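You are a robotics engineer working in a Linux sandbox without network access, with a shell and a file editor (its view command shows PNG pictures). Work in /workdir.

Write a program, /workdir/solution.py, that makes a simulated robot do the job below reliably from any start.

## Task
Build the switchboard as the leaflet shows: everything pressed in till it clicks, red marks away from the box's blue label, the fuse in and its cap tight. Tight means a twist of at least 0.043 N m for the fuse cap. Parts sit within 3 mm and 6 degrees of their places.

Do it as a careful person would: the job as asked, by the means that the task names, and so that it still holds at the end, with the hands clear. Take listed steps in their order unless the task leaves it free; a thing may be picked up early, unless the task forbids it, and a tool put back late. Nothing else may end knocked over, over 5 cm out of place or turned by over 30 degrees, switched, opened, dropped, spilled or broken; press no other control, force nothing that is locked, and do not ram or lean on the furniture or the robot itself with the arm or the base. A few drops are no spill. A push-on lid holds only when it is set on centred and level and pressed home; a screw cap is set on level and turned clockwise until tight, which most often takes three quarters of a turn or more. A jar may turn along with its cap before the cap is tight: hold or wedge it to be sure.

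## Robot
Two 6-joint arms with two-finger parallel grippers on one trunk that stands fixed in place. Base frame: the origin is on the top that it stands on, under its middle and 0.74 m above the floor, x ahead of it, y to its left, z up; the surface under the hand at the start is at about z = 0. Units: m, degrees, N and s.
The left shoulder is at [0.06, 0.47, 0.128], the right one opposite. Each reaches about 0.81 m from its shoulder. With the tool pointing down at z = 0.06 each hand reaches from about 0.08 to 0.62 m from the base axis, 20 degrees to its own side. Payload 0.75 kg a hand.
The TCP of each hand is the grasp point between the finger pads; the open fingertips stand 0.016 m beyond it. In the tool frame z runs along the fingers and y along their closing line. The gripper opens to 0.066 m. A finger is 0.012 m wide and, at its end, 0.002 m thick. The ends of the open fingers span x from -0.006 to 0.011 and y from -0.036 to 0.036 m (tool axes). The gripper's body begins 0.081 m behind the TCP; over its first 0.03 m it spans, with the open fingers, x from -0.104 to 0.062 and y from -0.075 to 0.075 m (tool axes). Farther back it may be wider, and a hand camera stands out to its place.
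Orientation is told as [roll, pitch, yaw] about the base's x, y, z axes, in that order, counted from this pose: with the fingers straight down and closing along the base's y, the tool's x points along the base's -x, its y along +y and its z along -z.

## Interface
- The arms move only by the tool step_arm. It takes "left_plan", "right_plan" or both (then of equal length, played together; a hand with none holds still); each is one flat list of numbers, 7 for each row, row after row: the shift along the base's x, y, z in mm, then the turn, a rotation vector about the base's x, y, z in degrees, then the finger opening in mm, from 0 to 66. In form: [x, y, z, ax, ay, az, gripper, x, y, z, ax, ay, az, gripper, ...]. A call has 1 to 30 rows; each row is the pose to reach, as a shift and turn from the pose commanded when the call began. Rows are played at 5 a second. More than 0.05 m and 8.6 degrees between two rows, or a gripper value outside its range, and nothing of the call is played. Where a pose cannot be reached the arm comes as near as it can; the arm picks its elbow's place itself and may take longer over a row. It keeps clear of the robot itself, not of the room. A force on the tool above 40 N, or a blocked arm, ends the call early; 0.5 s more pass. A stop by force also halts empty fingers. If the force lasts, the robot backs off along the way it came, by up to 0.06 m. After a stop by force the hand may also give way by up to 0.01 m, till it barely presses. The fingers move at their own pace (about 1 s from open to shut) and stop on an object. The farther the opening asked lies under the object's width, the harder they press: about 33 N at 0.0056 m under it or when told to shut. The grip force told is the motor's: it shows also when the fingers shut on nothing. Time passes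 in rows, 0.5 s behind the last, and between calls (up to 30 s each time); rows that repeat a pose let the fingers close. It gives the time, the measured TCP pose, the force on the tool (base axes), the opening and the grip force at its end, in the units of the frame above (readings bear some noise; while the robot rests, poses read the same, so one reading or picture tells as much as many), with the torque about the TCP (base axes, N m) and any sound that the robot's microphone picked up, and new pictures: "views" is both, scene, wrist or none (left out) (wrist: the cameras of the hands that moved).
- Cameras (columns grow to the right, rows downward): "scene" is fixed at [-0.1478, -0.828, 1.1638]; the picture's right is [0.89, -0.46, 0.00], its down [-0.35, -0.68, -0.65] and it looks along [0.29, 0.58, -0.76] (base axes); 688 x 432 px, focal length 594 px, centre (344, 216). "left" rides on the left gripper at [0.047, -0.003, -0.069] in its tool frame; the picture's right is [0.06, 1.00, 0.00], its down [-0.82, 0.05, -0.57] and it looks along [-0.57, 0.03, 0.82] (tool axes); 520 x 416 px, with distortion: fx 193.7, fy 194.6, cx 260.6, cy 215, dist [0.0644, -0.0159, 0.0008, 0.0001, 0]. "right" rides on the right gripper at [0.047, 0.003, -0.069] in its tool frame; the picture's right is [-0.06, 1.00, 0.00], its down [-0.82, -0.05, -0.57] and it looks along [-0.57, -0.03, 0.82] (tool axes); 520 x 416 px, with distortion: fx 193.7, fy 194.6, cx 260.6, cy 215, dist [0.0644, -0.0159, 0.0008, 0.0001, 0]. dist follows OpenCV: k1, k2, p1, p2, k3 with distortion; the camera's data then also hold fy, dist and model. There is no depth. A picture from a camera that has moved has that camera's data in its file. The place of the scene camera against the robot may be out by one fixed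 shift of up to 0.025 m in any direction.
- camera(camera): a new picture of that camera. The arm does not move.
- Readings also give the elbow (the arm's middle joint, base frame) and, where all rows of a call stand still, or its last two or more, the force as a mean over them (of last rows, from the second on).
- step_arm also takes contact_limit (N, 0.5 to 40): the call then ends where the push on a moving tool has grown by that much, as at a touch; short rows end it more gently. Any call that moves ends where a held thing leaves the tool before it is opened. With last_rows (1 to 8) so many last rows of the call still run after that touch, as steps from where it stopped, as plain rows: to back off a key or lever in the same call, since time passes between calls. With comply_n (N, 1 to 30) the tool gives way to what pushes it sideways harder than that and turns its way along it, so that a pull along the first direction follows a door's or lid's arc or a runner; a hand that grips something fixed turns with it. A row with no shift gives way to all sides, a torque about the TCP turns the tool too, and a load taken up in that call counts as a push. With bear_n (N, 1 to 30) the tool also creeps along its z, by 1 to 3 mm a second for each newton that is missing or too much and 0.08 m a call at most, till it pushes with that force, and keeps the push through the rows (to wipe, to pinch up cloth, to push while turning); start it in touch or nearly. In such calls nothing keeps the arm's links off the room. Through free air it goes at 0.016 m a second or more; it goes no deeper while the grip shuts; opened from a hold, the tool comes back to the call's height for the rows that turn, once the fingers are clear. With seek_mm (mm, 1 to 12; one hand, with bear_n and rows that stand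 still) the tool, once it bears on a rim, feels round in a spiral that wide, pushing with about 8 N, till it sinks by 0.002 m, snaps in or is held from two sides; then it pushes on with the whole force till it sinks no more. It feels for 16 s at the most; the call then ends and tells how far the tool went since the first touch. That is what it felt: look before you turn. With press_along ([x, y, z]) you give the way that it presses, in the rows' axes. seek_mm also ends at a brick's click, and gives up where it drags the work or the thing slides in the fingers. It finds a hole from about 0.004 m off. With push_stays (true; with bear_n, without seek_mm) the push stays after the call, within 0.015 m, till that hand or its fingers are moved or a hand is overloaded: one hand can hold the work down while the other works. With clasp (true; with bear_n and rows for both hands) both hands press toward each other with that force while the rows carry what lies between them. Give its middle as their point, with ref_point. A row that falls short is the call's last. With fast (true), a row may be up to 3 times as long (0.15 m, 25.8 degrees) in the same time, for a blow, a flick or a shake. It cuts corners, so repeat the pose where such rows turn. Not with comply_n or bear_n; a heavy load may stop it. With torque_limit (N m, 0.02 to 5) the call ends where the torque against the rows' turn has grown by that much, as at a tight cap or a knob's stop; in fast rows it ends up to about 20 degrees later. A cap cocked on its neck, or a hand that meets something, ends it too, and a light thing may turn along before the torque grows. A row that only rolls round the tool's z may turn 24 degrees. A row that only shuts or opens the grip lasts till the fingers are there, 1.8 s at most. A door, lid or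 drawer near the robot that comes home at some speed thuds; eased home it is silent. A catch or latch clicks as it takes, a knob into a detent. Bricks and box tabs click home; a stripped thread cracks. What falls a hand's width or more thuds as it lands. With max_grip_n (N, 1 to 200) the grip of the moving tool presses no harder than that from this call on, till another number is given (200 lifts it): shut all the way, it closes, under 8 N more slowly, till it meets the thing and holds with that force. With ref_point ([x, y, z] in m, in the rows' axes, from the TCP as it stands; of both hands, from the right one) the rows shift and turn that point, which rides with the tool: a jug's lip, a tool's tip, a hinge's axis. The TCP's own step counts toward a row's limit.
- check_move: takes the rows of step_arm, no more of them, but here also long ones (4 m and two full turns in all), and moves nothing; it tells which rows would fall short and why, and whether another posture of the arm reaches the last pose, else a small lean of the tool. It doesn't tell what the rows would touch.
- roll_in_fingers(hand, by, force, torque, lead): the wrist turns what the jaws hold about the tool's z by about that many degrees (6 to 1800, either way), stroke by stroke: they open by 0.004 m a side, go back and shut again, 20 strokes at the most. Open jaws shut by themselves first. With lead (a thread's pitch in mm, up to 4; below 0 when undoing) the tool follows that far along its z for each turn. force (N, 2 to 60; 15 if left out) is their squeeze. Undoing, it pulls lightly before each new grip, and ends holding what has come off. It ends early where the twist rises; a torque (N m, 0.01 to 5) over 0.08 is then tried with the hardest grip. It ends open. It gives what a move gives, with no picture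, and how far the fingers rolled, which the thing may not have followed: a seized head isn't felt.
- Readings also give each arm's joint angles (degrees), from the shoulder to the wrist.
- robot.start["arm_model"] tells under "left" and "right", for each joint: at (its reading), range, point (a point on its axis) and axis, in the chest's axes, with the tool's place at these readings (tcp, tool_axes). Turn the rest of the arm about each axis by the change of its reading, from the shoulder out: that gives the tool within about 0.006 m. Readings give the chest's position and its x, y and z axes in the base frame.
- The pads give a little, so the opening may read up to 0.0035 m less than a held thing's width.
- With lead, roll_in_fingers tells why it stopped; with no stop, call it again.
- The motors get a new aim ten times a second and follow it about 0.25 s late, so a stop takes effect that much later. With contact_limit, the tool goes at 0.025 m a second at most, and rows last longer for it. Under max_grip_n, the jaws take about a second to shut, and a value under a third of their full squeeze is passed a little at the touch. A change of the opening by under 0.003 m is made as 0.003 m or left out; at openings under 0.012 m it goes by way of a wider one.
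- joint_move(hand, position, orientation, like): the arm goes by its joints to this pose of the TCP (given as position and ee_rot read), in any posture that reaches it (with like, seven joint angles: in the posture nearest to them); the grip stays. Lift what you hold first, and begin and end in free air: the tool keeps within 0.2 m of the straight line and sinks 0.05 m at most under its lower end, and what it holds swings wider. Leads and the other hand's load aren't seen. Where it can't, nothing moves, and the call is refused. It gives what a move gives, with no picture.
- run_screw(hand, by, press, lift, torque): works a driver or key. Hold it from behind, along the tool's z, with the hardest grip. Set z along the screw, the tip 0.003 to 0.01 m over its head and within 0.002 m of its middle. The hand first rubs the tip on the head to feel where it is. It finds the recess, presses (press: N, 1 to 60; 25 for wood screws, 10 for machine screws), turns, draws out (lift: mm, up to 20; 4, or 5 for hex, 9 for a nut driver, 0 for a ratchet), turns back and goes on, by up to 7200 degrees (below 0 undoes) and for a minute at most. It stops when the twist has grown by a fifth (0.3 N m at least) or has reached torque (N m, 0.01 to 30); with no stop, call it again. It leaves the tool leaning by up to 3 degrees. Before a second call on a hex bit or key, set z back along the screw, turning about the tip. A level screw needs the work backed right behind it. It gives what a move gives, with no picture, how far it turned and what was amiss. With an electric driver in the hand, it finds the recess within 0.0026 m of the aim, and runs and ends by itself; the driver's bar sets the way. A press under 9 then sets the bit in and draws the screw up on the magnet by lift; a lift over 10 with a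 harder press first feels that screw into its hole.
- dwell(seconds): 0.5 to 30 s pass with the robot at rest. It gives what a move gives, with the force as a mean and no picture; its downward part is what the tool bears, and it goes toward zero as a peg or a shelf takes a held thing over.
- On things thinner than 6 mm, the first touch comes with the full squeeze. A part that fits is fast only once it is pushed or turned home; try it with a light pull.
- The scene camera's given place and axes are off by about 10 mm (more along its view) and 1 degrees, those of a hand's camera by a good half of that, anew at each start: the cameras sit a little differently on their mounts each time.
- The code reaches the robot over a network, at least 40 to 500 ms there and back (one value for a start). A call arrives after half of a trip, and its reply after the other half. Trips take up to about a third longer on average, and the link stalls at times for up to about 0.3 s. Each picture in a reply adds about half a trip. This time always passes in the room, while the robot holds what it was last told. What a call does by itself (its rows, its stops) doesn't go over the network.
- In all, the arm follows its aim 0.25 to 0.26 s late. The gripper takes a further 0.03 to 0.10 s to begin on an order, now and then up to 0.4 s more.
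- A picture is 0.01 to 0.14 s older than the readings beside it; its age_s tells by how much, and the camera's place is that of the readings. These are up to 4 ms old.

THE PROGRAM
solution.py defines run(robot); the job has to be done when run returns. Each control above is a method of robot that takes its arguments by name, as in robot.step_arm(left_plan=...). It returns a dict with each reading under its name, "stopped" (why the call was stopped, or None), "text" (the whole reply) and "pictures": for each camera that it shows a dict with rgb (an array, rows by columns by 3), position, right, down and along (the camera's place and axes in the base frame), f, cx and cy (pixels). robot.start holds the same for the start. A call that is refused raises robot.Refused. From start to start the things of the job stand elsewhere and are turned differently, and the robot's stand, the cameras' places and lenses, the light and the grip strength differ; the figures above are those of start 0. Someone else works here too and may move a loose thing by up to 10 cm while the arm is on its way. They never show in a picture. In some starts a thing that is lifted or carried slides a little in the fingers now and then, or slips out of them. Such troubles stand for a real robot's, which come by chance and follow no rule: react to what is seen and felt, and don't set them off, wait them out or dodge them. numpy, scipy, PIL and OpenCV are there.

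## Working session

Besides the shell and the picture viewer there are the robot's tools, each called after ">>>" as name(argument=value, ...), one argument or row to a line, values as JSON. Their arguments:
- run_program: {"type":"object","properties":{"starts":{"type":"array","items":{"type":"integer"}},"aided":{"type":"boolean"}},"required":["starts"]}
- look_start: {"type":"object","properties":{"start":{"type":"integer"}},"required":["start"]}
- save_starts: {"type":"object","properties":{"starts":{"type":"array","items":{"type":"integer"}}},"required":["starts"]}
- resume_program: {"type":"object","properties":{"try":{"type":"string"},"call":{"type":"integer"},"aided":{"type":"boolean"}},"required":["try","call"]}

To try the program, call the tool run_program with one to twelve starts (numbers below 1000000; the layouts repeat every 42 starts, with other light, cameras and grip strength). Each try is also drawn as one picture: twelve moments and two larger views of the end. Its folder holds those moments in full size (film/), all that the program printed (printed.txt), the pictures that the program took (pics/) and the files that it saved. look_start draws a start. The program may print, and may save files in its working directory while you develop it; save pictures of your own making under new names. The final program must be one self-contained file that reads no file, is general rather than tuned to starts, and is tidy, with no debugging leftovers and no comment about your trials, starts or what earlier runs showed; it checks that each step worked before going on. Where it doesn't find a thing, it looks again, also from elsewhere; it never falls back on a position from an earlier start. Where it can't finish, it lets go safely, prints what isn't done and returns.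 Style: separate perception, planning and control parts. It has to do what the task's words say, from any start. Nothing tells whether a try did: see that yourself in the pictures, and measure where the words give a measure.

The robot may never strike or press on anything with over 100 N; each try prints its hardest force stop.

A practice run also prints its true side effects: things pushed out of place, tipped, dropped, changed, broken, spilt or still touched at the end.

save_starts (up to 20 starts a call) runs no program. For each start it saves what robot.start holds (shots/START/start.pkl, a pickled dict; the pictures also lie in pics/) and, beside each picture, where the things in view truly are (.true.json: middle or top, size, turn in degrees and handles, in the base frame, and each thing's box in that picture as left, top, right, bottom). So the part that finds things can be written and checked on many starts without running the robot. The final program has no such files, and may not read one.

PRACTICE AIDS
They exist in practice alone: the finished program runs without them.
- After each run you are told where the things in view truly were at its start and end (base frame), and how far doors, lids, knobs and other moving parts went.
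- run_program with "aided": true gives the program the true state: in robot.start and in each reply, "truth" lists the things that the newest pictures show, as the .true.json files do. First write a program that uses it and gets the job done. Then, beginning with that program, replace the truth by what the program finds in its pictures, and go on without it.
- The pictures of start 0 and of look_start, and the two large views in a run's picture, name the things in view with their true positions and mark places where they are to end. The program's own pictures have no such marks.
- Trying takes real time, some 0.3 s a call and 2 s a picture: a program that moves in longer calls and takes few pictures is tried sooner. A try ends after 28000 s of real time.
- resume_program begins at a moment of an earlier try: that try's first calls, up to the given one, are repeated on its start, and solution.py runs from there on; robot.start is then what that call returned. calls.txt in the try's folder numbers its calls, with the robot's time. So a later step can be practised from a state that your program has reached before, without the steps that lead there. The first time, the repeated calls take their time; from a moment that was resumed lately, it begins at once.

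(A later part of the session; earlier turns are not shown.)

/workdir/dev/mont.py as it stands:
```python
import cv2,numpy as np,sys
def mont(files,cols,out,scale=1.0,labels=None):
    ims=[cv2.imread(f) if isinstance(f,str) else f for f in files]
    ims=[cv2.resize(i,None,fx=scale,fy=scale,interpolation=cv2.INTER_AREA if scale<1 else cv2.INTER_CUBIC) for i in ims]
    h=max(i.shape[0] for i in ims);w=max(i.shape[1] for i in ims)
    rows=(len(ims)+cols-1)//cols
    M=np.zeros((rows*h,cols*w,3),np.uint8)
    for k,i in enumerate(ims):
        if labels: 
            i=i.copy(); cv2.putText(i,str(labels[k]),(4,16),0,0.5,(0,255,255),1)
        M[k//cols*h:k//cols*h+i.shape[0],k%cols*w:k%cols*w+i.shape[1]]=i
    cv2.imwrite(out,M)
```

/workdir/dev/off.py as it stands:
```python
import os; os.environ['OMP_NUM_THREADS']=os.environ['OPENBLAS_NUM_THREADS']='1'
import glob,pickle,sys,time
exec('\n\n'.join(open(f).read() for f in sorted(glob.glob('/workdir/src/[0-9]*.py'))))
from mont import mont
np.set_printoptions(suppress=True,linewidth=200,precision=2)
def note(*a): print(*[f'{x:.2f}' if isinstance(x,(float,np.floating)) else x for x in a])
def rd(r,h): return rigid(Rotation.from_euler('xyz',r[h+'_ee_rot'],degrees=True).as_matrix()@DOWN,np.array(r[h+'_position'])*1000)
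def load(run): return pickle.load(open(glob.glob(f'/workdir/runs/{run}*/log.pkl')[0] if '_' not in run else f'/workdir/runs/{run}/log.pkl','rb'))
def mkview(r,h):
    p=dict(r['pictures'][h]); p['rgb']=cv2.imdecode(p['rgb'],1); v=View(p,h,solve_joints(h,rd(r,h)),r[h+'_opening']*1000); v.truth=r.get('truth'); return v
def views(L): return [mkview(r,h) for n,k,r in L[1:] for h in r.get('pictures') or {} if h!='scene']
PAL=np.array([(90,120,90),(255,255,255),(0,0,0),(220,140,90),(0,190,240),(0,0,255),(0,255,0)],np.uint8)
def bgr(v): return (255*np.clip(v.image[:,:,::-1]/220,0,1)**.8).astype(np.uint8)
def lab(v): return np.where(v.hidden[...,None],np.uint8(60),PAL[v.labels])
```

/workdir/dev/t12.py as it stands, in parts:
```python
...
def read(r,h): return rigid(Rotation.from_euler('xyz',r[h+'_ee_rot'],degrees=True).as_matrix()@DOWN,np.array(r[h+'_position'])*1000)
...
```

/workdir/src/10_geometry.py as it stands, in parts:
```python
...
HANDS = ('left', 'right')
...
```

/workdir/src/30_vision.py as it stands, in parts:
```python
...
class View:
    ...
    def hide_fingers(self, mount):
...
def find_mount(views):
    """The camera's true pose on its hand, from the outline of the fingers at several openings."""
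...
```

>>> run_program(
  starts=[3,10,12,18,23,40],
  aided=true,
)

```text
start 3: the program ran to its end; ended at 144 s after 55 calls; force stops 0; side effects: none; picture: runs/013_start3/film.png
truly, at the start (base frame, m): switchboard box middle [0.35, -0.095, 0.02], turned -90.0 degrees; cartridge fuse middle [0.413, -0.342, 0.021], turned -109.0 degrees; switch module middle [0.563, 0.198, 0.011], turned -147.0 degrees; socket module middle [0.218, -0.518, 0.016], turned -134.0 degrees; switch module middle [0.403, 0.178, 0.011], turned 56.0 degrees; socket module middle [0.273, -0.4, 0.016], turned 172.0 degrees; fuse holder module middle [0.294, 0.107, 0.011], turned 68.0 degrees; pilot light module middle [0.43, 0.047, 0.01], turned -126.0 degrees; switch module middle [0.196, 0.129, 0.011], turned 169.0 degrees; bell push module middle [0.486, -0.025, 0.01], turned -149.0 degrees; fan regulator module middle [0.069, -0.297, 0.021], turned 3.0 degrees; regulator knob middle [0.202, -0.139, 0.008], turned -175.0 degrees; fuse cap middle [0.536, -0.409, 0.009], turned 8.0 degrees; cover frame middle [0.173, 0.296, 0.004], turned -55.0 degrees; cover frame middle [0.29, -0.247, 0.004], turned 15.0 degrees; fuse block middle [0.413, -0.342, 0.008], turned -109.0 degrees
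truly, at the end (base frame, m): switchboard box middle [0.35, -0.095, 0.02], turned -90.0 degrees; switch module middle [0.563, 0.198, 0.011], turned -147.0 degrees; socket module middle [0.218, -0.518, 0.016], turned -134.0 degrees; switch module middle [0.403, 0.178, 0.011], turned 56.0 degrees; socket module middle [0.273, -0.4, 0.016], turned 172.0 degrees; fuse holder module middle [0.294, 0.107, 0.011], turned 68.0 degrees; pilot light module middle [0.43, 0.047, 0.01], turned -126.0 degrees; switch module middle [0.196, 0.129, 0.011], turned 169.0 degrees; bell push module middle [0.486, -0.025, 0.01], turned -149.0 degrees; fan regulator module middle [0.069, -0.297, 0.021], turned 3.0 degrees; regulator knob middle [0.202, -0.139, 0.008], turned -175.0 degrees; fuse cap middle [0.536, -0.409, 0.009], turned 8.0 degrees; cover frame middle [0.173, 0.296, 0.004], turned -55.0 degrees; cover frame middle [0.29, -0.247, 0.004], turned 15.0 degrees; long lamp stem middle [0.26, 0.5, 0.04], turned -90.0 degrees; wide lamp collar middle [0.26, 0.42, 0.006], turned -90.0 degrees

start 10: the program ran to its end; ended at 123 s after 54 calls; force stops 0; side effects: none; picture: runs/013_start10/film.png
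truly, at the start (base frame, m): switchboard box middle [0.389, -0.02, 0.02], turned 3.0 degrees; cartridge fuse middle [0.227, -0.185, 0.021], turned -106.0 degrees; switch module middle [0.327, 0.322, 0.011], turned -91.0 degrees; socket module middle [0.115, -0.084, 0.016], turned 28.0 degrees; switch module middle [0.426, 0.391, 0.011], turned -166.0 degrees; socket module middle [0.467, -0.185, 0.016], turned 129.0 degrees; fuse holder module middle [0.513, 0.154, 0.011], turned -7.0 degrees; pilot light module middle [0.541, 0.032, 0.01], turned 11.0 degrees; switch module middle [0.307, 0.238, 0.011], turned -29.0 degrees; bell push module middle [0.13, 0.123, 0.01], turned 15.0 degrees; fan regulator module middle [0.475, -0.373, 0.021], turned 35.0 degrees; regulator knob middle [0.214, 0.026, 0.008], turned 79.0 degrees; fuse cap middle [0.19, -0.036, 0.009], turned -70.0 degrees; cover frame middle [0.502, 0.283, 0.004], turned 89.0 degrees; cover frame middle [0.282, -0.462, 0.004], turned 176.0 degrees; fuse block middle [0.227, -0.185, 0.008], turned -106.0 degrees
truly, at the end (base frame, m): switchboard box middle [0.389, -0.02, 0.02], turned 3.0 degrees; cartridge fuse middle [0.227, -0.185, 0.021], turned -106.0 degrees; switch module middle [0.327, 0.322, 0.011], turned -91.0 degrees; socket module middle [0.115, -0.084, 0.016], turned 28.0 degrees; switch module middle [0.426, 0.391, 0.011], turned -166.0 degrees; socket module middle [0.467, -0.185, 0.016], turned 129.0 degrees; fuse holder module middle [0.513, 0.154, 0.011], turned -7.0 degrees; pilot light module middle [0.541, 0.032, 0.01], turned 11.0 degrees; switch module middle [0.307, 0.238, 0.011], turned -29.0 degrees; bell push module middle [0.13, 0.123, 0.01], turned 15.0 degrees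; fan regulator module middle [0.475, -0.373, 0.021], turned 35.0 degrees; regulator knob middle [0.214, 0.026, 0.008], turned 79.0 degrees; fuse cap middle [0.19, -0.036, 0.009], turned -70.0 degrees; cover frame middle [0.502, 0.283, 0.004], turned 89.0 degrees; cover frame middle [0.282, -0.462, 0.004], turned 176.0 degrees; wide lamp collar middle [0.26, 0.52, 0.006], turned -90.0 degrees

start 12: the program ran to its end; ended at 140 s after 54 calls; force stops 0; side effects: none; picture: runs/013_start12/film.png
truly, at the start (base frame, m): switchboard box middle [0.25, 0.005, 0.02], turned -90.0 degrees; cartridge fuse middle [0.195, -0.354, 0.021], turned -66.0 degrees; switch module middle [0.101, 0.127, 0.011], turned 12.0 degrees; socket module middle [0.136, -0.269, 0.016], turned 51.0 degrees; switch module middle [0.26, 0.156, 0.011], turned -11.0 degrees; socket module middle [0.203, -0.18, 0.016], turned 48.0 degrees; fuse holder module middle [0.213, 0.39, 0.011], turned 74.0 degrees; pilot light module middle [0.392, 0.014, 0.01], turned -76.0 degrees; switch module middle [0.199, 0.3, 0.011], turned -65.0 degrees; bell push module middle [0.17, 0.209, 0.01], turned -150.0 degrees; fan regulator module middle [0.346, -0.359, 0.021], turned 141.0 degrees; regulator knob middle [0.4, 0.082, 0.008], turned 136.0 degrees; fuse cap middle [0.101, -0.348, 0.009], turned -153.0 degrees; cover frame middle [0.318, 0.298, 0.004], turned 76.0 degrees; cover frame middle [0.396, -0.138, 0.004], turned -85.0 degrees; fuse block middle [0.195, -0.354, 0.008], turned -66.0 degrees
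truly, at the end (base frame, m): switchboard box middle [0.25, 0.005, 0.02], turned -90.0 degrees; switch module middle [0.101, 0.127, 0.011], turned 12.0 degrees; socket module middle [0.136, -0.269, 0.016], turned 51.0 degrees; switch module middle [0.26, 0.156, 0.011], turned -11.0 degrees; socket module middle [0.203, -0.18, 0.016], turned 48.0 degrees; pilot light module middle [0.392, 0.014, 0.01], turned -76.0 degrees; switch module middle [0.199, 0.3, 0.011], turned -65.0 degrees; bell push module middle [0.17, 0.209, 0.01], turned -150.0 degrees; fan regulator module middle [0.346, -0.359, 0.021], turned 141.0 degrees; regulator knob middle [0.4, 0.082, 0.008], turned 136.0 degrees; fuse cap middle [0.101, -0.348, 0.009], turned -153.0 degrees; cover frame middle [0.318, 0.298, 0.004], turned 76.0 degrees; cover frame middle [0.396, -0.138, 0.004], turned -85.0 degrees; lamp oil bowl middle [0.28, 0.515, 0.012], turned -90.0 degrees; fuse block middle [0.195, -0.354, 0.008], turned -66.0 degrees

start 18: the program ran to its end; ended at 125 s after 54 calls; force stops 0; side effects: none; picture: runs/013_start18/film.png
truly, at the start (base frame, m): switchboard box middle [0.393, -0.003, 0.02], turned -92.0 degrees; switch module middle [0.524, 0.09, 0.011], turned 4.0 degrees; socket module middle [0.183, -0.404, 0.016], turned -99.0 degrees; switch module middle [0.195, 0.39, 0.011], turned 159.0 degrees; socket module middle [0.447, -0.38, 0.016], turned -106.0 degrees; fuse holder module middle [0.213, -0.101, 0.011], turned 164.0 degrees; pilot light module middle [0.323, 0.178, 0.01], turned 5.0 degrees; switch module middle [0.229, 0.047, 0.011], turned -98.0 degrees; bell push module middle [0.287, 0.298, 0.01], turned 41.0 degrees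; fan regulator module middle [0.277, -0.198, 0.021], turned -42.0 degrees; regulator knob middle [0.19, 0.109, 0.008], turned -3.0 degrees; fuse cap middle [0.537, -0.035, 0.009], turned -128.0 degrees; cover frame middle [0.487, 0.265, 0.004], turned -88.0 degrees; cover frame middle [0.442, -0.223, 0.004], turned -95.0 degrees; fuse block middle [0.291, -0.283, 0.008], turned -106.0 degrees; switchboard leaflet middle [0.669, 0.005, 0.133], turned -90.0 degrees
truly, at the end (base frame, m): switchboard box middle [0.393, -0.003, 0.02], turned -92.0 degrees; cartridge fuse middle [0.291, -0.283, 0.021], turned -106.0 degrees; switch module middle [0.524, 0.09, 0.011], turned 4.0 degrees; socket module middle [0.183, -0.404, 0.016], turned -99.0 degrees; switch module middle [0.195, 0.39, 0.011], turned 159.0 degrees; socket module middle [0.447, -0.38, 0.016], turned -106.0 degrees; fuse holder module middle [0.213, -0.101, 0.011], turned 164.0 degrees; pilot light module middle [0.323, 0.178, 0.01], turned 5.0 degrees; switch module middle [0.229, 0.047, 0.011], turned -98.0 degrees; bell push module middle [0.287, 0.298, 0.01], turned 41.0 degrees; fan regulator module middle [0.277, -0.198, 0.021], turned -42.0 degrees; regulator knob middle [0.19, 0.109, 0.008], turned -3.0 degrees; fuse cap middle [0.537, -0.035, 0.009], turned -128.0 degrees; cover frame middle [0.487, 0.265, 0.004], turned -88.0 degrees; cover frame middle [0.442, -0.223, 0.004], turned -95.0 degrees; wide lamp collar middle [0.26, 0.52, 0.006], turned -90.0 degrees

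start 23: the program ran to its end; ended at 121 s after 54 calls; force stops 0; side effects: none; picture: runs/013_start23/film.png
truly, at the start (base frame, m): switchboard box middle [0.448, -0.008, 0.02], turned 179.0 degrees; cartridge fuse middle [0.406, -0.292, 0.021], turned -57.0 degrees; switch module middle [0.168, -0.052, 0.011], turned 40.0 degrees; socket module middle [0.245, -0.372, 0.016], turned -112.0 degrees; switch module middle [0.256, 0.163, 0.011], turned -32.0 degrees; socket module middle [0.303, -0.023, 0.016], turned 130.0 degrees; fuse holder module middle [0.258, 0.054, 0.011], turned 90.0 degrees; pilot light module middle [0.349, 0.372, 0.01], turned -103.0 degrees; switch module middle [0.262, 0.271, 0.011], turned -177.0 degrees; bell push module middle [0.465, 0.135, 0.01], turned -50.0 degrees; fan regulator module middle [0.329, -0.498, 0.021], turned -68.0 degrees; regulator knob middle [0.228, -0.197, 0.008], turned 58.0 degrees; fuse cap middle [0.431, -0.166, 0.009], turned -124.0 degrees; cover frame middle [0.357, 0.257, 0.004], turned 82.0 degrees; cover frame middle [0.549, -0.358, 0.004], turned 46.0 degrees; fuse block middle [0.406, -0.292, 0.008], turned -57.0 degrees
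truly, at the end (base frame, m): switchboard box middle [0.448, -0.008, 0.02], turned 179.0 degrees; cartridge fuse middle [0.406, -0.292, 0.021], turned -57.0 degrees; switch module middle [0.168, -0.052, 0.011], turned 40.0 degrees; socket module middle [0.245, -0.372, 0.016], turned -112.0 degrees; switch module middle [0.256, 0.163, 0.011], turned -32.0 degrees; socket module middle [0.303, -0.023, 0.016], turned 130.0 degrees; fuse holder module middle [0.258, 0.054, 0.011], turned 90.0 degrees; switch module middle [0.262, 0.271, 0.011], turned -177.0 degrees; bell push module middle [0.465, 0.135, 0.01], turned -50.0 degrees; fan regulator module middle [0.329, -0.498, 0.021], turned -68.0 degrees; regulator knob middle [0.228, -0.197, 0.008], turned 58.0 degrees; fuse cap middle [0.431, -0.166, 0.009], turned -124.0 degrees; cover frame middle [0.357, 0.257, 0.004], turned 82.0 degrees; cover frame middle [0.549, -0.358, 0.004], turned 46.0 degrees; lamp oil bowl middle [0.38, 0.465, 0.012], turned -90.0 degrees; fuse block middle [0.406, -0.292, 0.008], turned -57.0 degrees

start 40: the program ran to its end; ended at 124 s after 54 calls; force stops 0; side effects: none; picture: runs/013_start40/film.png
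truly, at the start (base frame, m): switchboard box middle [0.266, 0.144, 0.02], turned -90.0 degrees; cartridge fuse middle [0.204, -0.31, 0.021], turned -65.0 degrees; switch module middle [0.226, 0.282, 0.011], turned 164.0 degrees; socket module middle [0.174, 0.004, 0.016], turned -162.0 degrees; switch module middle [0.1, 0.242, 0.011], turned -81.0 degrees; socket module middle [0.115, -0.246, 0.016], turned -92.0 degrees; fuse holder module middle [0.099, -0.097, 0.011], turned -26.0 degrees; pilot light module middle [0.123, 0.169, 0.01], turned -162.0 degrees; switch module middle [0.069, 0.346, 0.011], turned 90.0 degrees; bell push module middle [0.4, 0.04, 0.01], turned 10.0 degrees; fan regulator module middle [0.191, -0.222, 0.021], turned -172.0 degrees; regulator knob middle [0.321, -0.32, 0.008], turned 42.0 degrees; fuse cap middle [0.135, 0.067, 0.009], turned -67.0 degrees; cover frame middle [0.45, 0.35, 0.004], turned -95.0 degrees; cover frame middle [0.34, -0.225, 0.004], turned -2.0 degrees; switchboard leaflet middle [0.565, 0.011, 0.133], turned -90.0 degrees
truly, at the end (base frame, m): switchboard box middle [0.266, 0.144, 0.02], turned -90.0 degrees; cartridge fuse middle [0.204, -0.31, 0.021], turned -65.0 degrees; switch module middle [0.226, 0.282, 0.011], turned 164.0 degrees; socket module middle [0.174, 0.004, 0.016], turned -162.0 degrees; switch module middle [0.1, 0.242, 0.011], turned -81.0 degrees; socket module middle [0.115, -0.246, 0.016], turned -92.0 degrees; fuse holder module middle [0.099, -0.097, 0.011], turned -26.0 degrees; pilot light module middle [0.123, 0.169, 0.01], turned -162.0 degrees; switch module middle [0.069, 0.346, 0.011], turned 90.0 degrees; bell push module middle [0.4, 0.04, 0.01], turned 10.0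 degrees; fan regulator module middle [0.191, -0.222, 0.021], turned -172.0 degrees; regulator knob middle [0.321, -0.32, 0.008], turned 42.0 degrees; fuse cap middle [0.135, 0.067, 0.009], turned -67.0 degrees; cover frame middle [0.45, 0.35, 0.004], turned -95.0 degrees; cover frame middle [0.34, -0.225, 0.004], turned -2.0 degrees; lamp oil bowl middle [0.28, 0.565, 0.012], turned -90.0 degrees
```

```bash
cd /workdir/dev; cat ../runs/013*/notes.txt | cut -c1-200; python - <<'E'
exec(open('/workdir/dev/off.py').read())
V=views(load('013_start3')); M={h:find_mount([v for v in V[:6] if v.hand==h])[0] for h in HANDS}
ims=[]
for v in V[6:]: v.hide_fingers(M[v.hand])
for i in (1,2,3,6,7,12,13,18): v=V[6+i]; ims+=[bgr(v)[:300],lab(v)[:300]]
mont(ims,4,'m1.png',scale=.95)
E
```

```text
[6 p3] left [ 5.11  5.12 -2.88 -0.12  0.07 -0.25] 0.96
[13 p6] right [ -3.78  -0.89 -10.68  -0.25   0.24   0.34] 0.88
[54 p25] cpu 1.29
[6 p3] left [ 0.07 -2.71 -3.    0.13  0.7  -0.04] 0.96
[13 p6] right [ 2.18  2.49 -2.78  0.52  0.46  0.22] 0.97
[54 p25] cpu 1.34
[6 p3] left [ 1.28  4.77  5.08 -0.14 -0.55  0.22] 0.87
[13 p6] right [ 5.07  3.48 -3.24 -0.09 -0.41  0.38] 0.91
[54 p25] cpu 1.30
[6 p3] left [ 2.84  1.48  1.65 -0.04 -0.47 -0.38] 0.88
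[13 p6] right [-2.73  1.96 -1.65  0.69 -0.1  -0.06] 0.94
[54 p25] cpu 1.29
[6 p3] left [-0.27  2.9  -9.54 -0.53  0.02 -0.12] 0.84
[14 p6] right [-1.9   2.96  5.03  0.39  0.26  0.23] 0.99
[55 p25] cpu 1.33
[6 p3] left [ 3.83  5.2  10.04  0.12  0.22  0.06] 0.92
[13 p6] right [ 3.71 -3.82 -0.91 -0.41 -0.3   0.02] 0.95
[54 p25] cpu 1.31
```

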